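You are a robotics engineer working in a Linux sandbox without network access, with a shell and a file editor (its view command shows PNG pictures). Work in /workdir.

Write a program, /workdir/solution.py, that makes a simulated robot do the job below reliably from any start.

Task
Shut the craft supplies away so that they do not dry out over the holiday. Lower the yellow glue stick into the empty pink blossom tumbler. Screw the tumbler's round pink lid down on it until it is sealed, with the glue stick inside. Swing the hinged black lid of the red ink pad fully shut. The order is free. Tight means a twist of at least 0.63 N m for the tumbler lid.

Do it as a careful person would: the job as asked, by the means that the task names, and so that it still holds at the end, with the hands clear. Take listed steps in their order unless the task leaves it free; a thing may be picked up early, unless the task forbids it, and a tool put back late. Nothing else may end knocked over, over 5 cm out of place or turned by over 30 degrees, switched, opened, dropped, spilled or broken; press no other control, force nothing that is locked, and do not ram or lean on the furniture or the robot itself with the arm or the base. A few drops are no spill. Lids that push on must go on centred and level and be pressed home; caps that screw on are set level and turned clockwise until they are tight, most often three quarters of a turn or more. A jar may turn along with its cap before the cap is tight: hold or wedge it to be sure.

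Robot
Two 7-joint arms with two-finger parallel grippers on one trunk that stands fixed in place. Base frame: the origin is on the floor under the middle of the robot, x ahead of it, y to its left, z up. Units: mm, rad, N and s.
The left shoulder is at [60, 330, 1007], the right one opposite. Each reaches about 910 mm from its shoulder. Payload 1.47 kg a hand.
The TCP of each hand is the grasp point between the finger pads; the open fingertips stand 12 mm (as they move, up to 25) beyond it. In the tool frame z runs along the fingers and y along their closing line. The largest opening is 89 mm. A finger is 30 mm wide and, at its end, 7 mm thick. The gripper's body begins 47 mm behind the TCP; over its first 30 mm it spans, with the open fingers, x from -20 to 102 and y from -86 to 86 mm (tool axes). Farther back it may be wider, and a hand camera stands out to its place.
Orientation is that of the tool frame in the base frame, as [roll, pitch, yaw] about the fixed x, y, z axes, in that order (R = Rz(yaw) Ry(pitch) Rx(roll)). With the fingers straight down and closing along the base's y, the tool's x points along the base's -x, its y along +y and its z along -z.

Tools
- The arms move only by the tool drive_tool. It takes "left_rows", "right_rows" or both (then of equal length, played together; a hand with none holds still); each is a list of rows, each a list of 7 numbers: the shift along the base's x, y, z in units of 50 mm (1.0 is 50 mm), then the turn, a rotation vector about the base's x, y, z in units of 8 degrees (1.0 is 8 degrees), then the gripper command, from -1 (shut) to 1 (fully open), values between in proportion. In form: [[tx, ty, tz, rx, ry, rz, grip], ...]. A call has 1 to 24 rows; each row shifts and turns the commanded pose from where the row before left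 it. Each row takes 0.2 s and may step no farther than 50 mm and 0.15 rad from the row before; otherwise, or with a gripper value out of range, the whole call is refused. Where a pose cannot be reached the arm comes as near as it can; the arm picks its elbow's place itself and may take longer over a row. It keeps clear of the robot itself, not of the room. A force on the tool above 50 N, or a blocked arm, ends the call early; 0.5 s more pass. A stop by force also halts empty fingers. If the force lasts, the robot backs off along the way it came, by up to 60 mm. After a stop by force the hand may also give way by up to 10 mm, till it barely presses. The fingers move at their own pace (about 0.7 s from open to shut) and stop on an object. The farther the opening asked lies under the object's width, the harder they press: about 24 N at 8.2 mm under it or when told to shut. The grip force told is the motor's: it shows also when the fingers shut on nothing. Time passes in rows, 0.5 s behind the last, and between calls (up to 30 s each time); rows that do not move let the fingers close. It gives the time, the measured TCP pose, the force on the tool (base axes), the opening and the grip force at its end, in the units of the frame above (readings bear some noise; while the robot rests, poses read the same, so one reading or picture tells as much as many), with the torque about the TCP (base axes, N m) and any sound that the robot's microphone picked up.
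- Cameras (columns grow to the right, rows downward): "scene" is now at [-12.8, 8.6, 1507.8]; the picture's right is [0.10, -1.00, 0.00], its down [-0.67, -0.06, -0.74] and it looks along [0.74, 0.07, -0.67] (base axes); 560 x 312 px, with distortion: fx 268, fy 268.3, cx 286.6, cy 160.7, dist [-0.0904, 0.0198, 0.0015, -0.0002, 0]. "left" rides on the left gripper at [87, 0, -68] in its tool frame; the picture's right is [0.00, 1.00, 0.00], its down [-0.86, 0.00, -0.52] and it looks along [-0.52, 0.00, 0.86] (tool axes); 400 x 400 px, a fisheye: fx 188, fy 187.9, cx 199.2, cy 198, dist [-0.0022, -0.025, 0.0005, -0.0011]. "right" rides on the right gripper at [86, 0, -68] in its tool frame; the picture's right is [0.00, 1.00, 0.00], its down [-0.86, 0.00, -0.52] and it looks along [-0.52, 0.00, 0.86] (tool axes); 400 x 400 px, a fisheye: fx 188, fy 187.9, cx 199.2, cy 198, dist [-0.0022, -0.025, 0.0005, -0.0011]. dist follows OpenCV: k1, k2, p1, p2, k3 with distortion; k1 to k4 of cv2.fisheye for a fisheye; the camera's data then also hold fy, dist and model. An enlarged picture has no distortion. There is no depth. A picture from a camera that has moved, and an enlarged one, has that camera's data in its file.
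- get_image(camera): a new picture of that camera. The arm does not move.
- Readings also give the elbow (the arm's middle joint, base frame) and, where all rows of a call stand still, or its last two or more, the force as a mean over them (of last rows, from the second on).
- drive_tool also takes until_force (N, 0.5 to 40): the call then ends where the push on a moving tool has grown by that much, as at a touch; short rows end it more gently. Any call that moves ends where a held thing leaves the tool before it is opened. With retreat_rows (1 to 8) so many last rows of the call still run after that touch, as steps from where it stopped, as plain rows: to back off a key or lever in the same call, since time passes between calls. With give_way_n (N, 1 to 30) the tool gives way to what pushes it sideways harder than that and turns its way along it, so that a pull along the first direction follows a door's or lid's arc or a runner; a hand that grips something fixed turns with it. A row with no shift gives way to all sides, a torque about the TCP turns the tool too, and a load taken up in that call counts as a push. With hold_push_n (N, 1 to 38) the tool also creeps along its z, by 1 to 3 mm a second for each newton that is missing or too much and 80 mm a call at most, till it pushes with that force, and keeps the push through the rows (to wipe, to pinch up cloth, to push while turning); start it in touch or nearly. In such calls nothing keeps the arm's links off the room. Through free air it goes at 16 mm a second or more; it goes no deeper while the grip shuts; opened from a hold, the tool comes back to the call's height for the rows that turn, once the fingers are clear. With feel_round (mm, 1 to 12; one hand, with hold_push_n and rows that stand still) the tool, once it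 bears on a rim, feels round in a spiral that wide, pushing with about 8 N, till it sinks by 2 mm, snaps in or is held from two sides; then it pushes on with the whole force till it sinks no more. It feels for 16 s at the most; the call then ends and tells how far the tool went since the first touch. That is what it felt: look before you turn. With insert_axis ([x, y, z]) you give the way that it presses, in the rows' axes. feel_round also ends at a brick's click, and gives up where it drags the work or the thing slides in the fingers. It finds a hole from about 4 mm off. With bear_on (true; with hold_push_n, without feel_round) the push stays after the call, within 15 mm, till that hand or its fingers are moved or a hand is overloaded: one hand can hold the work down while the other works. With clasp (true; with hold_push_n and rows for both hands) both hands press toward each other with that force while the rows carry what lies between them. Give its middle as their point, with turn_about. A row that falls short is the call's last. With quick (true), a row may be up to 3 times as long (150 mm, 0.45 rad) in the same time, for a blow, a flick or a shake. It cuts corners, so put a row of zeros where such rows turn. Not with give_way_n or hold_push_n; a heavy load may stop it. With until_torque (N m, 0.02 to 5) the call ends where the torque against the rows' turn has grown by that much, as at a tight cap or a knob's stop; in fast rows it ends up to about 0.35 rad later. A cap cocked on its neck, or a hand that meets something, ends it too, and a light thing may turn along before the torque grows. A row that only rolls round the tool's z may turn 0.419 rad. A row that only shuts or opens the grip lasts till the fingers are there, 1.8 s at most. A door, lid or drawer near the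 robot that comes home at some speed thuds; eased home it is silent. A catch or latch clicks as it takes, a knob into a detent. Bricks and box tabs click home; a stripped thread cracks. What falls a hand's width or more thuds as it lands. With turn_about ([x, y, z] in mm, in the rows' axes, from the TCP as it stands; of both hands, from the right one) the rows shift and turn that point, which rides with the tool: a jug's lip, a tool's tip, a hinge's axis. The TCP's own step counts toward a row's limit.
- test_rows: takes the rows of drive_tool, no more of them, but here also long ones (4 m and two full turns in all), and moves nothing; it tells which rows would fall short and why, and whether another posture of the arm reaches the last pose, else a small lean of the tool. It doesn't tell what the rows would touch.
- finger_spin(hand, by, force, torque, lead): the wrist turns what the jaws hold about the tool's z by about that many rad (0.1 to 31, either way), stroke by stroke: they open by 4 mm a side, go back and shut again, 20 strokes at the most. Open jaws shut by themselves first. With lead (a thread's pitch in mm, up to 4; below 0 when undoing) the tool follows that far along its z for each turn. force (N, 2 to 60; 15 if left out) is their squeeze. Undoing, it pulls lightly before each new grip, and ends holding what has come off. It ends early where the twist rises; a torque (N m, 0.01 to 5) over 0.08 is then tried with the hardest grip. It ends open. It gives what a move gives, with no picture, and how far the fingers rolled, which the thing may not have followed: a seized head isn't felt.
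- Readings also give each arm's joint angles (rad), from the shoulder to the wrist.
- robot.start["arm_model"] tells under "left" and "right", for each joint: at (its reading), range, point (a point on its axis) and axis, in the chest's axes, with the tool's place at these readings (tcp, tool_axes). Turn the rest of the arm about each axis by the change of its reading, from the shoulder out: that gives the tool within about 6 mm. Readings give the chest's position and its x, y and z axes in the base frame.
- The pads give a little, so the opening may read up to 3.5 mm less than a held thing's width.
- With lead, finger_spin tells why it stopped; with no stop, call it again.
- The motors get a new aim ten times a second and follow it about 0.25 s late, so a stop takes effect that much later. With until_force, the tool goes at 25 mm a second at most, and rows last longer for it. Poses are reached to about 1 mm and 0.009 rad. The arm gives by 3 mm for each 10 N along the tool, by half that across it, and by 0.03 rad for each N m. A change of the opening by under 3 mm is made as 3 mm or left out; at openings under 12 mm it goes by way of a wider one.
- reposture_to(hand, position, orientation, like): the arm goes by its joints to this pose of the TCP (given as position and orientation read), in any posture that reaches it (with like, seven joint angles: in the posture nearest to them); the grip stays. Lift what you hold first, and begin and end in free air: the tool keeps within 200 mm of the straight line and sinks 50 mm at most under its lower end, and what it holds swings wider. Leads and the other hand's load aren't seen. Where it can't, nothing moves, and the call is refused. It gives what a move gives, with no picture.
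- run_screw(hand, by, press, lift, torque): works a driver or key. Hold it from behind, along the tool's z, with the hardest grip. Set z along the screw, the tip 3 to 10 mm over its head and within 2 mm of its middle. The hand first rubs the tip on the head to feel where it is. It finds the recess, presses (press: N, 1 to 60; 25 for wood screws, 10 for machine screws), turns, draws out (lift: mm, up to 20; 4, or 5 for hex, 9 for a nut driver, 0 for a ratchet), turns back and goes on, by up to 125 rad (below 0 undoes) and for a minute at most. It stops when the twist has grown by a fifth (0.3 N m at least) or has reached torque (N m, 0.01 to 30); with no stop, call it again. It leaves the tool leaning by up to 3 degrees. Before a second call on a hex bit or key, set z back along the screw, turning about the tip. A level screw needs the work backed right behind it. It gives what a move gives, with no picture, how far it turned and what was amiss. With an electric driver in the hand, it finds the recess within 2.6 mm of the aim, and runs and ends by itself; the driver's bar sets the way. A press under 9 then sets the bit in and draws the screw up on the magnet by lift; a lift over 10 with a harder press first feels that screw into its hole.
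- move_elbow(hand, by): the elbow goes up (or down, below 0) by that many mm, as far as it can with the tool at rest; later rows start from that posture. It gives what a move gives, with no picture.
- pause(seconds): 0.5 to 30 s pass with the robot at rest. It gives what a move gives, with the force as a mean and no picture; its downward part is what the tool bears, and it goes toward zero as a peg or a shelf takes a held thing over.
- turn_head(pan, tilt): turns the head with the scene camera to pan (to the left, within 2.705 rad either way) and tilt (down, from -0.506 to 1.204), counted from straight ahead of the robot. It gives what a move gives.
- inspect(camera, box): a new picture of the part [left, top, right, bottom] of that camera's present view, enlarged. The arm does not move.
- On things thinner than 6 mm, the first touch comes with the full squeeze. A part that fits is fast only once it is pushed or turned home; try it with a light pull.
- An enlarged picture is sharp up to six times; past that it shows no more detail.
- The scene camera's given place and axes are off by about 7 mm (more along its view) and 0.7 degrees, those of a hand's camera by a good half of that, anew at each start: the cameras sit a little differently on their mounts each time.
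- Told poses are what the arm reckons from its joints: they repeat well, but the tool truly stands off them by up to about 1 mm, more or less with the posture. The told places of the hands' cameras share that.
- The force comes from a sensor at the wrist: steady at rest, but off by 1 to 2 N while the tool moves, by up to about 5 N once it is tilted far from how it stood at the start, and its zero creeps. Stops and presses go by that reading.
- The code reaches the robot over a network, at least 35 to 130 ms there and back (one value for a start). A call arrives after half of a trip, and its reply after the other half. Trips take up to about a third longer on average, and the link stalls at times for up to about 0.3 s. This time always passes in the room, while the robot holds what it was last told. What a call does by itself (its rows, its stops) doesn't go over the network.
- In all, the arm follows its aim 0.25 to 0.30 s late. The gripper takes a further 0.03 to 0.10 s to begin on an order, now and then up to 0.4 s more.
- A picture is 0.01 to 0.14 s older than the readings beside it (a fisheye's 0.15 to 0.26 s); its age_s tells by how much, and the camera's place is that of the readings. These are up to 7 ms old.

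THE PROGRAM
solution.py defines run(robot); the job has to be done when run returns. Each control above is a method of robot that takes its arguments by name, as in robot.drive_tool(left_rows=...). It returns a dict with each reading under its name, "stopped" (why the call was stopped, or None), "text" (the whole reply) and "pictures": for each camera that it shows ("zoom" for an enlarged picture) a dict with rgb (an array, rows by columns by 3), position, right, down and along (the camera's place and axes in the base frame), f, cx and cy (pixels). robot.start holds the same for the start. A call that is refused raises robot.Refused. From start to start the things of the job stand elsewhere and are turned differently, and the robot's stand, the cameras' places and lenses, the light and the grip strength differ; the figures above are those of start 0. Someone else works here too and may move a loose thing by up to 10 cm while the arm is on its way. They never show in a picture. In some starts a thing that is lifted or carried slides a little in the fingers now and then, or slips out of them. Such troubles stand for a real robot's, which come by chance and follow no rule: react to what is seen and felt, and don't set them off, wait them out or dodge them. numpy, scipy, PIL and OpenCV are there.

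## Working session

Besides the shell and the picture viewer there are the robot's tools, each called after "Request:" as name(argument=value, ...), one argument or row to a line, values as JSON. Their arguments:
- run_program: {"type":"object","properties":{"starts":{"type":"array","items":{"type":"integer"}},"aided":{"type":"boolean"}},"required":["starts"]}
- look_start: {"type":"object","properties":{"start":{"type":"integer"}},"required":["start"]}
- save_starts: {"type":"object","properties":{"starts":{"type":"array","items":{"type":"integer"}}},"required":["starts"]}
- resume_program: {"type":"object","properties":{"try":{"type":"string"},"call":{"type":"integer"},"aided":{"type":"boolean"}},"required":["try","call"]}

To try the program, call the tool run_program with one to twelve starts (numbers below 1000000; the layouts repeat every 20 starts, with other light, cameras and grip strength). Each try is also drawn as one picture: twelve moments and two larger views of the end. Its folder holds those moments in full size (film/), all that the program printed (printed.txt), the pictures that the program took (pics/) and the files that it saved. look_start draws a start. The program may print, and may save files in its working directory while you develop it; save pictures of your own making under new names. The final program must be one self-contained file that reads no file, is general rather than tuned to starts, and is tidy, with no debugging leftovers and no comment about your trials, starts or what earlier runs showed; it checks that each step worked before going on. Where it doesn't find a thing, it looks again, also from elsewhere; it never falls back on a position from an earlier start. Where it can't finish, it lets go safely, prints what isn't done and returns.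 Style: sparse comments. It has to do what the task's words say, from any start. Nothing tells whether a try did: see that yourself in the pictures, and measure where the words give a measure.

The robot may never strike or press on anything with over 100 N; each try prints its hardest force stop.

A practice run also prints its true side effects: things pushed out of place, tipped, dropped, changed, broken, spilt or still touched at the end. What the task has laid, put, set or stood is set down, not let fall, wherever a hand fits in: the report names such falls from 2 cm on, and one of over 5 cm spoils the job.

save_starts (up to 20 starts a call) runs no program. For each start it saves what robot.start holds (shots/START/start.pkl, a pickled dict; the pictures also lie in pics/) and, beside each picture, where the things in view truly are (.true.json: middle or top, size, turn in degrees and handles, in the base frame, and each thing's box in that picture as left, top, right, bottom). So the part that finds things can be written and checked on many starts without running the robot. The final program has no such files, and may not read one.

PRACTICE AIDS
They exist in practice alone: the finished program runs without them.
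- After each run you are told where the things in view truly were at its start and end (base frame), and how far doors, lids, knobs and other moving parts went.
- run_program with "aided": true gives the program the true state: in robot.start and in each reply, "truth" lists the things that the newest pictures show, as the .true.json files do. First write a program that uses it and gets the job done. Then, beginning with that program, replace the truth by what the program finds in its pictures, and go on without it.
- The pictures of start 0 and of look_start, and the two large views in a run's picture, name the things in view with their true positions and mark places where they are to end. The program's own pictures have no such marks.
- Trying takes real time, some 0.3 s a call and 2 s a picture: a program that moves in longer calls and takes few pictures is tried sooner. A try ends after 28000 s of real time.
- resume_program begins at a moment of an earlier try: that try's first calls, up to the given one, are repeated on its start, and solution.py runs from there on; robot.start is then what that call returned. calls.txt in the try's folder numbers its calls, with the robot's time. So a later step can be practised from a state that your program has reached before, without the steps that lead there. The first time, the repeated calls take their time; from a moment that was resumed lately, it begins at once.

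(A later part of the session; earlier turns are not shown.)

Request:
run_program(
  starts=[3,10,15,17,19,16],
  aided=true,
)

```text
start 3: the program ran to its end; ended at 314 s after 191 calls; force stops 0; side effects: none; picture: runs/021_start3/film.png
truly, at the start (base frame, mm): glue stick middle [620.0, 70.0, 788.0], turned -90.0 degrees; tumbler top [640.0, -50.0, 744.0], turned -90.0 degrees; blossom tumbler middle [640.0, -50.0, 811.0], turned -90.0 degrees; ink pad lid middle [634.0, 200.0, 784.0], turned to 100.6 degrees (shut 0.0, open 180.0); tumbler lid middle [600.0, -200.0, 751.0], turned -90.0 degrees
truly, at the end (base frame, mm): glue stick middle [639.0, -47.0, 792.0], turned 100.0 degrees; tumbler top [638.0, -48.0, 744.0], turned -90.0 degrees; blossom tumbler middle [638.0, -48.0, 811.0], turned -90.0 degrees; ink pad lid middle [585.0, 200.0, 755.0], turned to 0.0 degrees (shut 0.0, open 180.0); tumbler lid middle [600.0, -200.0, 751.0], turned -90.0 degrees; brown gel pen tip middle [771.0, -296.0, 746.0], slid to -0.0 (shut 0.0, open 4.0); ink pad middle [586.0, 200.0, 747.0], turned -90.0 degrees; pale pink highlighter cap middle [794.0, -279.0, 745.0], turned -82.0 degrees; lilac puffy sticker middle [765.0, 258.0, 741.0], turned -90.0 degrees; raised right page middle [855.0, -527.0, 786.0], its own corners [[742.0, -483.0, 753.0], [764.0, -608.0, 802.0], [966.0, -577.0, 802.0], [948.0, -451.0, 753.0]], 96% lying open; blossom notebook middle [834.0, -396.0, 747.0], turned -81.0 degrees; rose highlighter cap middle [791.0, -264.0, 746.0], turned -83.0 degrees; rose puffy sticker middle [795.0, 282.0, 741.0], turned -90.0 degrees; coral felt pen cap middle [795.0, -245.0, 746.0], turned -87.0 degrees; sticker sheet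 middle [800.0, 270.0, 740.0], turned -90.0 degrees; blue wave pen middle [828.0, -299.0, 745.0], turned -84.0 degrees
truly, parts that move: ink pad lid turns from 0 (shut) to 180 (open) degrees: 100.6 at the start, -0 to 100.6 on the way, 0 at the end; notebook cover turns from 0 (shut) to 180 (open) degrees: 180 at the start, 180 to 180 on the way, 180 at the end; left desk drawer slides from 0 (shut) to 330 (open) mm: 0 at the start, 0 to 0 on the way, 0 at the end; brown gel pen tip slides from 0 (shut) to 4 (open) mm: -0 at the start, -0 to -0 on the way, -0 at the end
shut_pad: the pad is not where it was seen
stow_stick: dropped on purpose
stow_stick: dropped on purpose
stow_stick: dropped on purpose
stow_stick: dropped on purpose
stow_stick: stopped in row 5 (left hand): the held thing left the tool
stow_stick: stopped in row 7 (left hand): the held thing left the tool
True

start 10: the program ran to its end; ended at 302 s after 223 calls; force stops 0; side effects: none; picture: runs/021_start10/film.png
truly, at the start (base frame, mm): glue stick middle [620.0, 20.0, 788.0], turned -90.0 degrees; tumbler top [640.0, -100.0, 744.0], turned -90.0 degrees; blossom tumbler middle [640.0, -100.0, 811.0], turned -90.0 degrees; ink pad lid middle [634.0, 150.0, 784.0], turned to 100.6 degrees (shut 0.0, open 180.0); ink pad middle [584.0, 150.0, 747.0], turned -90.0 degrees
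truly, at the end (base frame, mm): glue stick middle [538.0, -37.0, 753.0], turned -58.0 degrees; tumbler top [660.0, -125.0, 744.0], turned -90.0 degrees; blossom tumbler middle [660.0, -125.0, 811.0], turned -90.0 degrees; ink pad lid middle [585.0, 149.0, 755.0], turned to -0.0 degrees (shut 0.0, open 180.0); tumbler lid middle [600.0, -250.0, 751.0], turned -90.0 degrees; brown gel pen tip middle [771.0, -346.0, 746.0], slid to -0.0 (shut 0.0, open 4.0); pale pink highlighter cap middle [794.0, -329.0, 745.0], turned -82.0 degrees; rose highlighter cap middle [791.0, -314.0, 746.0], turned -83.0 degrees; coral felt pen cap middle [795.0, -295.0, 746.0], turned -87.0 degrees; blue wave pen middle [828.0, -349.0, 745.0], turned -84.0 degrees; blossom notebook middle [834.0, -446.0, 747.0], turned -81.0 degrees; brown gel pen middle [830.0, -337.0, 745.0], turned -81.0 degrees; raised right page middle [855.0, -577.0, 786.0], its own corners [[742.0, -533.0, 753.0], [764.0, -658.0, 802.0], [966.0, -627.0, 802.0], [948.0, -501.0, 753.0]], 96% lying open; lilac puffy sticker middle [765.0, 208.0, 741.0], turned -90.0 degrees; rose puffy sticker middle [795.0, 232.0, 741.0], turned -90.0 degrees; pale pink highlighter middle [850.0, -322.0, 745.0], turned -82.0 degrees
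truly, parts that move: ink pad lid turns from 0 (shut) to 180 (open) degrees: 100.6 at the start, -0 to 100.6 on the way, -0 at the end; left desk drawer slides from 0 (shut) to 330 (open) mm: 0 at the start, 0 to 0 on the way, 0 at the end; brown gel pen tip slides from 0 (shut) to 4 (open) mm: -0 at the start, -0 to -0 on the way, -0 at the end; brown gel pen clip turns from 0 (shut) to 12 (open) degrees: -0 at the start, -0 to -0 on the way, -0 at the end
stow_stick: dropped on purpose
stow_stick: dropped on purpose
stow_stick: the stick is not where it was seen
stow_stick: the stick is not where it was seen
stow_stick: the stick had to be brought nearer
stow_stick: the stick is not where it was seen
stow_stick: the stick is not where it was seen
stow_stick: the stick is not where it was seen
stow_stick: the stick is not where it was seen
stow_stick: the stick is not where it was seen
stow_stick: the stick is not where it was seen
stow_stick: the stick is not where it was seen
False

start 15: the program ran to its end; ended at 130 s after 84 calls; force stops 0; side effects: none; picture: runs/021_start15/film.png
truly, at the start (base frame, mm): glue stick middle [720.0, 120.0, 788.0], turned -90.0 degrees; tumbler top [740.0, 0.0, 744.0], turned -90.0 degrees; blossom tumbler middle [740.0, 0.0, 811.0], turned -90.0 degrees; ink pad lid middle [734.0, 250.0, 784.0], turned to 100.6 degrees (shut 0.0, open 180.0)
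truly, at the end (base frame, mm): glue stick middle [720.0, 120.0, 788.0], turned -90.0 degrees; tumbler top [740.0, 0.0, 744.0], turned -90.0 degrees; blossom tumbler middle [740.0, 0.0, 811.0], turned -90.0 degrees; ink pad lid middle [684.0, 250.0, 755.0], turned to -0.0 degrees (shut 0.0, open 180.0); ink pad middle [685.0, 250.0, 747.0], turned -90.0 degrees; tumbler lid middle [700.0, -150.0, 751.0], turned -90.0 degrees; lilac puffy sticker middle [865.0, 308.0, 741.0], turned -90.0 degrees; rose puffy sticker middle [895.0, 332.0, 741.0], turned -90.0 degrees; brown gel pen tip middle [871.0, -246.0, 746.0], slid to -0.0 (shut 0.0, open 4.0); sticker sheet middle [900.0, 320.0, 740.0], turned -90.0 degrees
truly, parts that move: ink pad lid turns from 0 (shut) to 180 (open) degrees: 100.6 at the start, -0 to 100.6 on the way, -0 at the end; left desk drawer slides from 0 (shut) to 330 (open) mm: 0 at the start, 0 to 0 on the way, 0 at the end; brown gel pen tip slides from 0 (shut) to 4 (open) mm: -0 at the start, -0 to -0 on the way, -0 at the end
stow_stick: the outline of the tumbler is unclear
stow_stick: the outline of the tumbler is unclear
stow_stick: the outline of the tumbler is unclear
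stow_stick: the outline of the tumbler is unclear
stow_stick: the outline of the tumbler is unclear
stow_stick: the outline of the tumbler is unclear
stow_stick: the outline of the tumbler is unclear
stow_stick: the outline of the tumbler is unclear
stow_stick: the outline of the tumbler is unclear
stow_stick: the outline of the tumbler is unclear
stow_stick: the tumbler is not where it was seen
stow_stick: the outline of the tumbler is unclear
False

start 17: the program ran to its end; ended at 431 s after 321 calls; force stops 0; side effects: none; picture: runs/021_start17/film.png
truly, at the start (base frame, mm): glue stick middle [670.0, 120.0, 788.0], turned -90.0 degrees; tumbler top [690.0, 0.0, 744.0], turned -90.0 degrees; blossom tumbler middle [690.0, 0.0, 811.0], turned -90.0 degrees; ink pad lid middle [684.0, 250.0, 784.0], turned to 100.6 degrees (shut 0.0, open 180.0)
truly, at the end (base frame, mm): glue stick middle [686.0, 39.0, 753.0], turned -170.0 degrees; tumbler top [635.0, -5.0, 744.0], turned -90.0 degrees; blossom tumbler middle [635.0, -5.0, 811.0], turned -90.0 degrees; ink pad lid middle [635.0, 250.0, 755.0], turned to -0.0 degrees (shut 0.0, open 180.0); ink pad middle [636.0, 250.0, 747.0], turned -90.0 degrees; lilac puffy sticker middle [815.0, 308.0, 741.0], turned -90.0 degrees; tumbler lid middle [650.0, -150.0, 751.0], turned -90.0 degrees; rose puffy sticker middle [845.0, 332.0, 741.0], turned -90.0 degrees; raised right page middle [905.0, -477.0, 786.0], its own corners [[793.0, -433.0, 753.0], [814.0, -558.0, 802.0], [1016.0, -526.0, 802.0], [998.0, -401.0, 753.0]], 96% lying open; sticker sheet middle [850.0, 320.0, 740.0], turned -90.0 degrees; brown gel pen tip middle [821.0, -246.0, 746.0], slid to -0.0 (shut 0.0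, open 4.0); blossom notebook middle [884.0, -346.0, 747.0], turned -81.0 degrees; pale puffy sticker middle [875.0, 308.0, 741.0], turned -90.0 degrees; pale pink highlighter cap middle [844.0, -229.0, 745.0], turned -82.0 degrees; rose highlighter cap middle [841.0, -214.0, 746.0], turned -83.0 degrees; red felt pen cap middle [877.0, -686.0, 861.0], turned 78.0 degrees
truly, parts that move: ink pad lid turns from 0 (shut) to 180 (open) degrees: 100.6 at the start, -0 to 100.6 on the way, -0 at the end; left desk drawer slides from 0 (shut) to 330 (open) mm: 0 at the start, 0 to 0 on the way, 0 at the end; brown gel pen tip slides from 0 (shut) to 4 (open) mm: -0 at the start, -0 to -0 on the way, -0 at the end
stow_stick: dropped on purpose
stow_stick: no hand can get at the stick
stow_stick: no hand can get at the stick
stow_stick: no hand can get at the stick
stow_stick: no hand can get at the stick
stow_stick: no hand can get at the stick
stow_stick: no hand can get at the stick
stow_stick: no hand can get at the stick
stow_stick: no hand can get at the stick
stow_stick: no hand can get at the stick
stow_stick: no hand can get at the stick
stow_stick: no hand can get at the stick
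False

start 19: the program ran to its end; ended at 446 s after 303 calls; force stops 0; side effects: glue was dropped, not set down; picture: runs/021_start19/film.png
truly, at the start (base frame, mm): glue stick middle [620.0, 120.0, 788.0], turned -90.0 degrees; blossom tumbler middle [640.0, 0.0, 811.0], turned -90.0 degrees; ink pad lid middle [634.0, 250.0, 784.0], turned to 100.6 degrees (shut 0.0, open 180.0); tumbler lid middle [600.0, -150.0, 751.0], turned -90.0 degrees
truly, at the end (base frame, mm): glue stick middle [721.0, 174.0, 753.0], turned -64.0 degrees; tumbler top [640.0, 0.0, 744.0], turned -90.0 degrees; blossom tumbler middle [640.0, 0.0, 811.0], turned -90.0 degrees; ink pad lid middle [585.0, 250.0, 755.0], turned to -0.0 degrees (shut 0.0, open 180.0); ink pad middle [586.0, 250.0, 747.0], turned -90.0 degrees; lilac puffy sticker middle [765.0, 308.0, 741.0], turned -90.0 degrees; raised right page middle [855.0, -477.0, 786.0], its own corners [[743.0, -433.0, 753.0], [764.0, -558.0, 802.0], [966.0, -527.0, 802.0], [948.0, -401.0, 753.0]], 96% lying open; rose puffy sticker middle [795.0, 332.0, 741.0], turned -90.0 degrees; sticker sheet middle [800.0, 320.0, 740.0], turned -90.0 degrees; brown gel pen tip middle [771.0, -246.0, 746.0], slid to -0.0 (shut 0.0, open 4.0); blossom notebook middle [834.0, -346.0, 747.0], turned -81.0 degrees; pale puffy sticker middle [825.0, 308.0, 741.0], turned -90.0 degrees; tumbler lid middle [600.0, -150.0, 751.0], turned -90.0 degrees; pale pink highlighter cap middle [794.0, -229.0, 745.0], turned -82.0 degrees; brown felt pen cap middle [838.0, -678.0, 861.0], turned -12.0 degrees; red felt pen cap middle [827.0, -686.0, 861.0], turned 78.0 degrees
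truly, parts that move: ink pad lid turns from 0 (shut) to 180 (open) degrees: 100.6 at the start, -0 to 100.6 on the way, -0 at the end; notebook cover turns from 0 (shut) to 180 (open) degrees: 180 at the start, 180 to 180 on the way, 180 at the end; left desk drawer slides from 0 (shut) to 330 (open) mm: 0 at the start, 0 to 0 on the way, 0 at the end; brown gel pen tip slides from 0 (shut) to 4 (open) mm: -0 at the start, -0 to -0 on the way, -0 at the end; turquoise gel pen button slides from 0 (shut) to 5 (open) mm: -0 at the start, -0 to -0 on the way, -0 at the end
stow_stick: dropped on purpose
stow_stick: no hand can get at the stick
stow_stick: no hand can get at the stick
stow_stick: no hand can get at the stick
stow_stick: no hand can get at the stick
stow_stick: no hand can get at the stick
stow_stick: no hand can get at the stick
stow_stick: no hand can get at the stick
stow_stick: no hand can get at the stick
stow_stick: no hand can get at the stick
stow_stick: no hand can get at the stick
stow_stick: no hand can get at the stick
False

start 16: the program ran to its end; ended at 367 s after 272 calls; force stops 0; side effects: glue on the floor; glue was dropped, not set down; picture: runs/021_start16/film.png
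truly, at the start (base frame, mm): glue stick middle [620.0, 20.0, 788.0], turned -90.0 degrees; tumbler top [640.0, -100.0, 744.0], turned -90.0 degrees; blossom tumbler middle [640.0, -100.0, 811.0], turned -90.0 degrees; ink pad lid middle [634.0, 150.0, 784.0], turned to 100.6 degrees (shut 0.0, open 180.0)
truly, at the end (base frame, mm): glue stick middle [-178.0, 423.0, 13.0], turned -161.0 degrees; tumbler top [640.0, -100.0, 744.0], turned -90.0 degrees; blossom tumbler middle [640.0, -100.0, 811.0], turned -90.0 degrees; ink pad lid middle [586.0, 152.0, 755.0], turned to -0.0 degrees (shut 0.0, open 180.0); tumbler lid middle [600.0, -250.0, 751.0], turned -90.0 degrees; brown gel pen tip middle [771.0, -346.0, 746.0], slid to -0.0 (shut 0.0, open 4.0); pale pink highlighter cap middle [794.0, -329.0, 745.0], turned -82.0 degrees; rose highlighter cap middle [791.0, -314.0, 746.0], turned -83.0 degrees; coral felt pen cap middle [795.0, -295.0, 746.0], turned -87.0 degrees; blue wave pen middle [828.0, -349.0, 745.0], turned -84.0 degrees; blossom notebook middle [834.0, -446.0, 747.0], turned -81.0 degrees; brown gel pen middle [830.0, -337.0, 745.0], turned -81.0 degrees; raised right page middle [855.0, -577.0, 786.0], its own corners [[742.0, -533.0, 753.0], [764.0, -658.0, 802.0], [966.0, -627.0, 802.0], [948.0, -501.0, 753.0]], 96% lying open; lilac puffy sticker middle [765.0, 208.0, 741.0], turned -90.0 degrees; rose puffy sticker middle [795.0, 232.0, 741.0], turned -90.0 degrees; ink pad middle [587.0, 152.0, 747.0], turned -90.0 degrees
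truly, parts that move: ink pad lid turns from 0 (shut) to 180 (open) degrees: 100.6 at the start, -0 to 100.6 on the way, -0 at the end; left desk drawer slides from 0 (shut) to 330 (open) mm: 0 at the start, 0 to 0 on the way, 0 at the end; brown gel pen tip slides from 0 (shut) to 4 (open) mm: -0 at the start, -0 to -0 on the way, -0 at the end; brown gel pen clip turns from 0 (shut) to 12 (open) degrees: -0 at the start, -0 to -0 on the way, -0 at the end; kitchen scale tare button slides from 0 (shut) to 2 (open) mm: -0 at the start, -0 to -0 on the way, -0 at the end
stow_stick: the stick is not where it was seen
stow_stick: dropped on purpose
stow_stick: dropped on purpose
stow_stick: dropped on purpose
stow_stick: the stick is nowhere to be seen
stow_stick: the stick is nowhere to be seen
stow_stick: the stick is nowhere to be seen
stow_stick: the stick is nowhere to be seen
stow_stick: the stick is nowhere to be seen
stow_stick: the stick is nowhere to be seen
stow_stick: the stick is nowhere to be seen
stow_stick: the stick is nowhere to be seen
False
```

```bash
cd /workdir; ls; ls runs 2>/dev/null | tail -20; wc -l dev/p*.py; cat dev/build.sh dev/lg.sh dev/sum.sh; cat dev/trace.py; cat dev/m3.py
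```

```text
bak
dev
pics
runs
shots
solution.py
start0
017_start5
018_start1
018_start14
018_start18
018_start2
019_start2
020_start11
020_start12
020_start13
020_start4
020_start6
020_start7
020_start8
020_start9
021_start10
021_start15
021_start16
021_start17
021_start19
021_start3
  260 dev/p1_vision.py
  170 dev/p2_arm.py
  533 dev/p3_job.py
  963 total
#!/bin/bash
# usage: build.sh [extra files...]
cd /workdir && cat dev/p1_vision.py dev/p2_arm.py dev/p3_job.py "$@" > solution.py && python3 -c "import ast;ast.parse(open('solution.py').read())" && wc -l solution.py
#!/bin/bash
# lg.sh run_dir [full]
f=/workdir/runs/$1/log.txt
if [ -z "$2" ]; then grep -v "  #" $f | cut -c1-330; else sed -E 's/ q \[[^]]*\]//' $f | cut -c1-220; fi
#!/bin/bash
# sum.sh prefix : short summary of each try
for r in /workdir/runs/$1*; do f=$r/log.txt; echo "== $(basename $r) calls=$(grep -c . $r/calls.txt) feel=$(grep -c "until_force': 5.0.*stopped" $f) press=$(grep -E "until_force': (8|16|26|36)" $f | grep -c .) click=$(grep -c 'heard: click' $f) other=$(grep -o 'heard: [a-z ,]*' $f | grep -v click | tr '\n' ';')"; grep -E "PRINT|place|entry|Traceback" $f | cut -c1-150 | grep -v "All done"; done


_run = run
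def run(robot):
    import builtins, traceback, time
    np.set_printoptions(precision=1, suppress=True, linewidth=200)
    out = open('log.txt', 'w'); known = {}; clock = [0.0]
    def log(*a): builtins.print(f'{clock[0]:6.1f}', *a, file=out, flush=True)
    globals()['LOG'] = log; globals()['KNOWN'] = known
    def pr(*a): log('PRINT', *a); builtins.print(*a)
    globals()['print'] = pr
    def note(r):
        for t in r.get('truth', []): known[t['name']] = t
        if 'time' in r: clock[0] = r['time']
    class Tap:
        Refused = robot.Refused; start = robot.start; n = 0
        def __getattr__(s, name):
            def call(**k):
                r = getattr(robot, name)(**k); note(r); Tap.n += 1
                if name in ('drive_tool', 'reposture_to'):
                    h = k.get('hand') or ('left' if 'left_rows' in k else 'right')
                    opts = {a: b for a, b in k.items() if a in ('until_force', 'until_torque', 'hold_push_n')}
                    heard = [l for l in r['text'].split('\n') if 'heard' in l]
                    log(f'  #{Tap.n} {h[0]}', name[:4], len(k.get(h + '_rows', [])), opts or '', r[h + '_position'], np.round(r[h + '_orientation'], 2).tolist(), 'F', r[h + '_force'], 'Tz', r[h + '_ft_torque'][2], 'w', r[h + '_width'], r[h + '_grip_force'], 'q', np.array(r[h + '_joint angles']), *heard, (r['stopped'] or '')[:400 if 'asked' not in (r['stopped'] or '') else 18])
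                return r
            return call
    TN = {'tumbler': 'blossom tumbler', 'capped tumbler': 'blossom tumbler', 'lid': 'tumbler lid', 'stick': 'glue stick', 'lying stick': 'glue stick', 'pad': 'ink pad', 'shut pad': 'ink pad'}
    def fmt(s):
        if s is None: return 'None'
        t = known.get(TN.get(s.kind))
        return f'{s.kind} {s.xy} s={s.score:.2f}' + (f' yaw={np.degrees(s.yaw):.0f}' if s.kind in TURNED else '') + (f' err={s.xy - t["centre"][:2]}' if t else '')
    def wrapm(cls, name, after):
        f = getattr(cls, name)
        def g(self, *a, **k):
            r = f(self, *a, **k); after(self, r, *a, **k); return r
        g.__name__ = name
        setattr(cls, name, g)
    wrapm(Job, 'look', lambda j, r, arm, name, close=False: log('look', arm.name, 'close' if close else 'high', fmt(r)))
    wrapm(Job, 'survey', lambda j, r: log('survey', ' | '.join(fmt(t) for t in j.things.values()), 'skew', j.skew, 'padlid', known.get('ink pad lid', {}).get('now'), 'truelid', [known.get('tumbler lid', {}).get(k) for k in ('centre', 'tilt')], 'truestick', [known.get('glue stick', {}).get(k) for k in ('centre', 'tilt')]))
    wrapm(Job, 'calibrate', lambda j, r, arm: log('mount', arm.name, arm.mount * [1, 1, 1, 57, 57, 57]))
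    wrapm(Job, 'free_place', lambda j, r, *a: log('place', a[0], r))
    wrapm(Job, 'close_in', lambda j, r, name, plan, arms: log('grasp', name, r.arm.name, r.pose.p, f'yaw {r.pose.yaw:.2f} lean {r.pose.lean:.2f}'))
    wrapm(Job, 'tighten_lid', lambda j, r, idle: log('tight', r, 'idle', idle, 'turned', np.degrees(j.turned)))
    wrapm(Job, 'entry', lambda j, r, arm: log('entry', arm.name, r.p, f'yaw {r.yaw:.2f} lean {r.lean:.2f}'))
    fc = fit_circle
    def fit(looks, sight, mount, calibrate=False):
        r = fc(looks, sight, mount, calibrate); log('   fit', sight.kind, f'score {sight.score:.2f} agree {r[2]:.2f}', r[0]); return r
    globals()['fit_circle'] = fit
    note(robot.start); tap = Tap()
    try:
        if 'PRELUDE' in globals(): PRELUDE(tap)
        globals().get('MAIN', _run)(tap)
    except Exception:
        log(traceback.format_exc()); raise
    log('END', 'cpu', round(time.process_time(), 1))

def MAIN(robot):
    job = Job(robot); rng = np.random.default_rng(int(robot.start['right_position'][2] * 10 + robot.start['left_position'][0] * 7))
    job.attempt(job.shut_pad)
    drops = [0]
    entry0 = Job.entry
    def entry(self, arm):
        e = entry0(self, arm)
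        if drops[0] >= 4: return e
        drops[0] += 1
        up = at_height(arm.pose, e.p[2])
        rows = arm.rows(arm.pose, up, 48.0) + [arm.row()] + arm.rows(up, e, 48.0)
        k = int(rng.integers(1, min(len(rows), 7)))
        for r in rows[k:]: r[6] = 0.0
        LOG('DROP at row', k, 'of', len(rows))
        arm.opening = 44.0; arm.load = None
        arm.play(rows); arm.resync()
        raise Trouble('dropped on purpose')
    Job.entry = entry
    print(job.attempt(job.stow_stick, 12)); job.survey()
```

```bash
cd /workdir; cat dev/p1_vision.py dev/p2_arm.py
```

```text
"""Stow the glue stick in the tumbler, screw the lid tight and shut the ink pad."""
from collections import namedtuple

import cv2
import numpy as np
from scipy.optimize import least_squares
from scipy.spatial.transform import Rotation

DESK = 740.0
RIM_Z, RIM_R, MOUTH_R = DESK + 142, 39.0, 36.0
LID_H, LID_R = 23.0, 42.8
STICK_H, STICK_R = 97.0, 12.5
PAD_HINGE, PAD_TOP = 37.0, DESK + 18.5
TIGHT = 0.63
WIDE = 88.8
TRAVEL_Z = 950.0
UP = np.array([0.0, 0.0, 1.0])

Sight = namedtuple('Sight', 'kind xy yaw score')
# yaw: where the hand camera points; lean: fingertips tipped that way; roll: about the fingers.
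Pose = namedtuple('Pose', 'p yaw lean roll', defaults=(0.0,))


class Trouble(Exception):
    """A step didn't go as it should and has to be begun again."""


class OutOfReach(Trouble):
    """No pose of a hand suits the thing where it is."""


def heading(angle):
    return np.array([np.cos(angle), np.sin(angle)])


def angle_of(v):
    return float(np.arctan2(v[1], v[0]))


def wrap(angle):
    return (angle + np.pi) % (2 * np.pi) - np.pi


def ramp(x, zero, one):
    return np.clip((x - zero) / (one - zero), 0, 1)


def frame(pose):
    return Rotation.from_euler('ZYX', [pose.yaw, -pose.lean, np.pi]).as_matrix() @ \
        Rotation.from_rotvec(pose.roll * UP).as_matrix()


def moved(pose, by):
    return pose._replace(p=pose.p + by)


def backed(pose, by):
    return moved(pose, -by * frame(pose)[:, 2])


def at_height(pose, z):
    return pose._replace(p=np.r_[pose.p[:2], z])


def ring(r0, r1):
    p = np.mgrid[-r1:r1 + 0.1, -r1:r1 + 0.1].reshape(2, -1).T
    r = np.hypot(*p.T)
    return p[(r >= r0) & (r <= r1)]


def patch(x0, x1, y0, y1):
    """Points of a rectangle and of its mirror image across the x axis."""
    p = np.mgrid[x0:x1 + 0.1, y0:y1 + 0.1].reshape(2, -1).T
    return np.vstack([p, p * [1, -1]])


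# A level slice of a shape: its colours ('-' for none of them), its height over the desk,
# its points, and the share of them that makes a full match.
Slice = namedtuple('Slice', 'colours height points share', defaults=(1.0,))
BLOSSOMS = [Slice('pale pink', 4, ring(0, 32)), Slice('pale pink', 90, ring(0, 36)),
            Slice('pink', 50, ring(0, 30), 0.15), Slice('-pale pink', 0, ring(36, 46), 0.65)]
ON_TOP = [Slice('pink', 146, ring(0, 39)), Slice('-pink', 146, ring(50, 58))]
SHAPES = {
    'tumbler': BLOSSOMS + [Slice('dim', 142, ring(0, 35), 0.5)],
    'capped tumbler': BLOSSOMS + ON_TOP,
    'cap': ON_TOP,
    'lid': [Slice('pink', 14, ring(0, 39)), Slice('-pink', 13, ring(50, 58))],
    'stick': [Slice('yellow', 92, ring(0, 10)), Slice('yellow', 58, ring(0, 10)),
              Slice('pale yellow', 30, ring(0, 8), 0.85), Slice('pale yellow', 6, ring(0, 8)),
              Slice('-yellow', 76, ring(30, 36))],
    'lying stick': [Slice('yellow', 13, patch(6, 46, 0, 10)),
                    Slice('pale', 13, patch(-44, -4, 0, 9), 0.85),
                    Slice('-yellow', 13, np.vstack([patch(6, 56, 15, 20), patch(52, 58, 0, 15)])),
                    Slice('-pale', 13, patch(-44, 40, 17, 22))],
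    'pad': [Slice('red', 14, patch(-31, 5, 0, 49)), Slice('-red', 14, patch(-40, -33, 0, 50)),
            Slice('-red', 14, patch(-31, 20, 52, 59)), Slice('dark', 45, patch(42, 45, 0, 52)),
            Slice('dark', 72, patch(47, 50, 0, 52))],
    'shut pad': [Slice('dark', 15, patch(-34, 34, 0, 53)), Slice('-dark', 10, patch(-34, 34, 60, 68)),
                 Slice('-dark red', 10, np.vstack([patch(-58, -46, 0, 53), patch(46, 58, 0, 53)]))],
}
TURNED = ('lying stick', 'pad', 'shut pad')
TOPS = {'tumbler': 'mouth', 'capped tumbler': 'cap'}

AROUND = heading(np.radians(np.arange(0, 360, 4))).T
# Lowest level, highest level and radius of the cylinder that makes each round outline.
CIRCLES = {'mouth': (RIM_Z, RIM_Z, MOUTH_R),
           'lid': (DESK, DESK + 20, LID_R),
           'cap': (RIM_Z - 10, RIM_Z + 10, LID_R)}


class View:
    """One picture with its camera and soft colour masks."""

    def __init__(self, pic, tool=np.eye(3), mount=np.zeros(6)):
        self.pic, self.tool, self.mount = pic, tool, mount
        self.place, self.axes = self.camera(mount)
        self.rgb = cv2.GaussianBlur(pic['rgb'].astype(np.float32), (0, 0), 0.7)
        log = np.log(self.rgb + 6)
        a, b, v = log[..., 0] - log[..., 1], log[..., 2] - log[..., 1], log.mean(axis=2)
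        wood = (abs(a - 0.47) < 0.2) & (abs(b + 0.36) < 0.22)
        if wood.mean() > 0.03:
            a, b = a - np.median(a[wood]) + 0.45, b - np.median(b[wood]) - 0.32
            v = v - np.median(v[wood])
        else:
            v = v - np.median(v)
        dark = np.maximum(ramp(v, -0.8, -1.1) * ramp(a, 0.7, 0.5),
                          ramp(v, 0.1, -0.2) * ramp(a, 0.2, 0.1) * ramp(b, -0.25, -0.15))
        self.blue, self.light = b, v
        self.masks = {
            'dark': dark,
            'dim': np.maximum(dark, ramp(v, -0.2, -0.45)),
            'wood': ramp(abs(a - 0.45), 0.27, 0.2) * ramp(abs(b + 0.32), 0.28, 0.2) * (1 - dark),
            'pink': ramp(b, 0.0, 0.12) * ramp(a, 0.12, 0.22) * ramp(a, 0.85, 0.7) * (1 - dark),
            'pale': ramp(b, -0.16, -0.06) * ramp(a, 0.6, 0.45) * ramp(v, -0.4, -0.1),
            'yellow': ramp(a + b, -0.12, -0.28) * ramp(a, -0.2, -0.1) * ramp(v, -1.0, -0.7),
            'red': ramp(a, 0.62, 0.78) * ramp(b, -0.2, -0.05),
        }

    def camera(self, mount):
        """Place and axes of the camera, corrected by its error on the tool."""
        axes = np.array([self.pic[k] for k in ('right', 'down', 'along')], float)
        turn = Rotation.from_rotvec(self.tool @ mount[3:]).as_matrix()
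        return np.array(self.pic['position']) + self.tool @ mount[:3], axes @ turn.T

    def pixels(self, xy, z):
        """Where points of a level plane show in the picture; -9 where they can't."""
        pic = self.pic
        p = np.concatenate([xy, np.full(xy.shape[:-1] + (1,), z)], axis=-1)
        x, y, depth = np.moveaxis((p - self.place) @ self.axes.T, -1, 0)
        off = np.hypot(x, y) + 1e-9
        if pic.get('model') == 'fisheye':
            t = np.arctan2(off, depth)
            gain = t * np.polyval([*pic['dist'][::-1], 1], t * t) / off
            gain[t > 1.03] = np.nan
        else:
            gain = 1 / np.where(depth > 1, depth, np.nan)
        uv = np.stack([pic['f'] * x * gain + pic['cx'], pic.get('fy', pic['f']) * y * gain + pic['cy']], axis=-1)
        return np.nan_to_num(uv, nan=-9).astype(np.float32)

    def sample(self, image, xy, z):
        """The image's values at points of a level plane; NaN outside the picture."""
        return cv2.remap(image, self.pixels(xy, z), None, cv2.INTER_LINEAR, borderValue=(np.nan,) * 3)

    def ignore_mouth(self, xy):
        """Drop the yellow that the tumbler's steel lining mirrors."""
        edge = self.pixels(xy + (RIM_R + 6) * AROUND, RIM_Z)
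        if (edge != -9).all():
            cv2.fillConvexPoly(self.masks['yellow'], edge.astype(np.int32), 0)

    def colour(self, names, xy, z):
        mask = np.minimum(sum(self.masks[n] for n in names.lstrip('-').split()), 1)
        seen = self.sample(mask, xy, z)
        return np.nan_to_num(1 - seen if names[0] == '-' else seen)

    def find(self, kind, centre, half, cell=2.0, yaws=None):
        """The best match of a shape within `half` of `centre`."""
        if kind == 'mouth':
            return self.find_mouth(centre, half)
        rim = int(84 / cell)
        span = [np.arange(-(n := int(h / cell) + rim), n + 1) * cell for h in np.broadcast_to(half, 2)]
        grid = np.stack(np.meshgrid(*span, indexing='ij'), axis=-1) + centre
        planes = [self.colour(s.colours, grid, DESK + s.height) for s in SHAPES[kind]]
        coarse = yaws is None and kind in TURNED
        if yaws is None:
            yaws = np.radians(np.arange(-180, 180, 12)) if coarse else [0.0]
        best = None
        for yaw in yaws:
            turn = np.array([heading(yaw), heading(yaw + np.pi / 2)])
            score = 1.0
            for plane, part in zip(planes, SHAPES[kind]):
                cells = np.round(part.points @ turn / cell).astype(int)
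                n = abs(cells).max()
                kernel = np.zeros((2 * n + 1, 2 * n + 1), np.float32)
                np.add.at(kernel, tuple((cells + n).T), 1 / len(cells))
                score = score * np.clip(cv2.filter2D(plane, -1, kernel) / part.share, 0.05, 1)
            score = cv2.GaussianBlur(score, (0, 0), 2 / cell)[rim:-rim, rim:-rim]
            i, j = np.unravel_index(score.argmax(), score.shape)
            if best is None or score[i, j] > best.score:
                best = Sight(kind, grid[i + rim, j + rim], float(yaw), float(score[i, j]))
        if coarse:
            return self.find(kind, best.xy, 10, 2.0, best.yaw + np.radians(np.arange(-10, 11, 2)))
        return best

    def find_mouth(self, centre, half):
        """The place where most of a circle is brighter on the steel rim than just inside it."""
        places = centre + np.mgrid[-half:half + 1:2.0, -half:half + 1:2.0].reshape(2, -1).T
        inner, outer = (self.sample(self.light, places[:, None] + r * AROUND[::2], RIM_Z)
                        for r in (MOUTH_R - 3, MOUTH_R + 1.5))
        score = np.nan_to_num(ramp(outer - inner, 0.15, 0.5)).mean(axis=1)
        return Sight('mouth', places[score.argmax()], 0.0, float(score.max()) ** 2)

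    def outline(self, sight):
        """Rays (camera axes) to the edge of the tumbler's mouth or of the lid."""
        low, high, radius = CIRCLES[sight.kind]
        foot = (self.place[:2] - sight.xy) * (high - low) / (self.place[2] - low)
        expected = radius + np.maximum(AROUND @ foot, 0)
        steps = np.arange(-9, 9.01, 0.25)
        xy = sight.xy + AROUND[:, None] * (expected[:, None] + steps)[..., None]
        change = np.nan_to_num(self.sample(self.rgb, xy, high))
        change = np.linalg.norm(change[:, 4:] - change[:, :-4], axis=2)
        if sight.kind == 'mouth':
            profile, least = np.exp(self.sample(self.light, xy, high)), 0.15
        else:
            profile, least = -self.sample(self.blue, xy, high), 0.06
        rise = np.nan_to_num(profile[:, 4:] - profile[:, :-4])
        near = abs(np.arange(rise.shape[1]) - rise.argmax(axis=1)[:, None]) <= 6
        weight = np.maximum(change * near - 0.6 * (change * near).max(axis=1)[:, None], 0) + 1e-9
        edge = sight.xy + AROUND * (expected + weight @ steps[2:-2] / weight.sum(axis=1))[:, None]
        rays = np.c_[edge, np.full(len(edge), high)] - self.place
        return rays[rise.max(axis=1) > least] @ self.axes.T


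def fit_circle(looks, sight, mount, calibrate=False):
    """Centre of a round thing from (view, rays) pairs, and on request the camera's mount.

    Also returns the smallest share of outline that agrees in any of the views."""
    low, high, radius = CIRCLES[sight.kind]

    def misses(x):
        found = []
        for view, rays in looks:
            place, axes = view.camera(x[2:] if calibrate else mount)
            d = rays @ axes
            slope = d[:, :2] / d[:, 2:]
            off = place[:2] - slope * place[2] - x[:2]
            z = np.clip(-(off * slope).sum(axis=1) / ((slope ** 2).sum(axis=1) + 1e-9), low, high)
            found.append(np.linalg.norm(off + slope * z[:, None], axis=1) - radius)
        return found

    def residuals(x):
        if calibrate:
            return np.concatenate(misses(x) + [x[2:] / [4, 4, 4, 0.007, 0.007, 0.007]])
        return np.concatenate([m - x[2] for m in misses(x)] + [0.1 * x[2:]])

    x = np.r_[sight.xy, mount if calibrate else 0.0]
    for scale in (3.0, 0.6):
        x = least_squares(residuals, x, loss='cauchy', f_scale=scale, x_scale='jac').x
    slack = 0.0 if calibrate else x[2]
    agree = min((abs(m - slack) < 1.0).sum() / len(AROUND) for m in misses(x))
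    return x[:2], (x[2:] if calibrate else mount), agree


class Arm:
    """One arm: its commanded pose, its checked moves and its camera."""

    def __init__(self, robot, name):
        self.robot, self.name, self.reply = robot, name, robot.start
        self.side = 1 if name == 'left' else -1
        self.shoulder = np.array(robot.start['chest position']) + [60, 330 * self.side, 0]
        self.ready = Pose(np.array([620.0, 400 * self.side, 1080]), 0.0, 0.0)
        self.pose, self.opening = None, WIDE
        self.reach = 714.0
        self.mount = None
        self.load = None
        self.clicks = 0

    def read(self, key):
        return np.array(self.reply[f'{self.name}_{key}'], float)

    def axes(self):
        return Rotation.from_euler('xyz', self.read('orientation')).as_matrix()

    def bearing(self, p):
        return angle_of(p[:2] - self.shoulder[:2])

    def distance(self, xy):
        return np.linalg.norm(xy - self.shoulder[:2], axis=-1)

    def reaches(self, *poses):
        wrists = (pose.p - frame(pose)[:, 2] * [215, 215, 273] for pose in poses)
        return all(330 < np.linalg.norm(w - self.shoulder) < self.reach for w in wrists)

    def view(self, close=False):
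        if close:
            pic = self.robot.inspect(camera=self.name, box=[80, 80, 320, 320])['pictures']['zoom']
        else:
            pic = self.robot.get_image(camera=self.name)['pictures'][self.name]
        return View(pic, frame(self.pose), np.zeros(6) if self.mount is None else self.mount)

    def row(self, shift=np.zeros(3), turn=np.zeros(3)):
        grip = min(1.0, 2 * self.opening / WIDE - 1)
        return [float(v) for v in (*shift / 50, *turn / np.radians(8), grip)]

    def rows(self, start, end, step):
        a, b = (np.r_[pose.p, pose[1:]] for pose in (start, end))
        change = abs(b - a)
        only_roll = change[:3].max() < 1e-6 and change[3:5].max() < 1e-6
        n = int(max(np.linalg.norm(change[:3]) / step, change[3:].sum() / (0.4 if only_roll else 0.14))) + 1
        poses = [Pose(v[:3], *v[3:]) for v in np.linspace(a, b, n + 1)]
        return [self.row(q.p - p.p, Rotation.from_matrix(frame(q) @ frame(p).T).as_rotvec())
                for p, q in zip(poses, poses[1:])]

    def play(self, rows, **options):
        """Run rows; tell why they were stopped, if they were."""
        for i in range(0, len(rows), 24):
            self.reply = self.robot.drive_tool(**{f'{self.name}_rows': rows[i:i + 24]}, **options)
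            self.clicks += 'heard: click' in self.reply['text']
            if self.reply['stopped']:
                break
        return self.reply['stopped']

    def resync(self):
        """Take the measured pose as the commanded one, keeping the present roll."""
        x, y, z = (self.axes() @ Rotation.from_rotvec(-self.pose.roll * UP).as_matrix()).T
        p = self.read('position')
        yaw = self.bearing(p) + wrap(angle_of(y) + np.pi / 2 - self.bearing(p))
        self.pose = Pose(p, yaw, float(np.arctan2(x[2], -z[2])), self.pose.roll)

    def drive(self, rows, **options):
        if stopped := self.play(rows, **options):
            self.resync()
            raise Trouble(stopped.split(';')[0])

    def move(self, *poses, step=48.0):
        """Go through poses in free air, and make sure of arriving."""
        rows = []
        for start, end in zip((self.pose,) + poses, poses):
            rows += self.rows(start, end, step) + [self.row()]
        self.drive(rows)
        self.pose = poses[-1]
        shift = self.pose.p - self.read('position')
        turn = Rotation.from_matrix(frame(self.pose) @ self.axes().T).as_rotvec()
        if 1 < max(np.linalg.norm(shift), 80 * np.linalg.norm(turn)) < 10:
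            self.drive([self.row(shift, turn)])
        if np.linalg.norm(self.pose.p - self.read('position')) > 4:
            self.reach -= 6
            self.resync()
            raise Trouble(f'the {self.name} hand fell short')

    def fly(self, pose):
        """Rise above all things, then go to a pose up there."""
        self.move(at_height(self.pose, max(self.pose.p[2], TRAVEL_Z)), pose)

    def touch(self, pose, force):
        """Go straight to a pose, slowly at the end, until something is felt; tell the way that was left."""
        length = np.linalg.norm(pose.p - self.pose.p)
        way = (pose.p - self.pose.p) / length
        slow = moved(pose, -min(length, 30) * way)
        stopped = self.play(self.rows(self.pose, slow, 25.0) + self.rows(slow, pose, 2.2), until_force=force)
        if not stopped:
            self.pose = pose
            return 0.0
        if 'as much as was asked' not in stopped:
            self.resync()
            raise Trouble(stopped.split(';')[0])
        left = max(float((pose.p - self.read('position')) @ way), 0.01)
        self.pose = moved(pose, -left * way)
        return left

    def ease_in(self, pose, slack, tries):
        """Go straight to a pose, stepping towards any edge that is in the way; tell if it got there."""
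        way = (pose.p - self.pose.p) / np.linalg.norm(pose.p - self.pose.p)
        for _ in range(tries):
            free = self.rest()
            left = self.touch(pose, 5.0)
            if left < slack:
                return True
            self.play([self.row(2 * way)])
            force, torque = self.rest() - free
            edge = np.cross(force, torque) * [1, 1, 0]
            pose = moved(pose, 1.3 * edge / (np.linalg.norm(edge) + 1e-9))
            clear = moved(self.pose, -4 * way)
            self.pose = moved(self.pose, 2 * way)
            self.move(clear, moved(pose, -(left + 4) * way))
        return False

    def twist(self, angle, **options):
        turned = self.pose._replace(yaw=self.pose.yaw + angle)
        self.drive(self.rows(self.pose, turned, 1.0) + [self.row()] * 3, **options)
        self.pose = turned

    def fingers(self, opening):
        self.opening = opening
        self.play([self.row()])
        return float(self.read('width'))

    def rest(self):
        """Stand still for a steady reading of force and torque."""
        self.play([self.row()] * 2)
        return np.array([self.read('force'), self.read('ft_torque')])

    def reposture(self, pose, like):
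        self.reply = self.robot.reposture_to(
            hand=self.name, position=[float(v) for v in pose.p],
            orientation=[np.pi, -float(pose.lean), float(pose.yaw)], like=like)
        self.pose = pose
        if self.reply['stopped']:
            self.resync()
            raise Trouble(self.reply['stopped'].split(';')[0])

    def park(self):
        """Draw the empty hand out, lift it and take it to its place at the side."""
        if self.pose is self.ready:
            return
        if self.pose is not None:
            level = self.pose.lean > 1.3
            top = 1050 if level else TRAVEL_Z
            out = backed(self.pose, 110 if level else 65)
            for _ in range(3):
                if self.pose.p[2] < top - 10:
                    self.play(self.rows(self.pose, out, 25.0) + self.rows(out, at_height(out, top), 48.0))
                    self.resync()
            if not level:
                self.opening = WIDE
                self.play(self.rows(self.pose, self.ready, 48.0))
        posture = [-0.1, 0.32, -0.03, 1.31, 0.0, 1.52, -0.13]
        astray = np.linalg.norm(self.read('position') - self.ready.p) > 5
        if astray or abs(self.read('joint angles') - posture).max() > 0.6:
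            self.reposture(self.ready, posture)
        self.pose = self.ready
```

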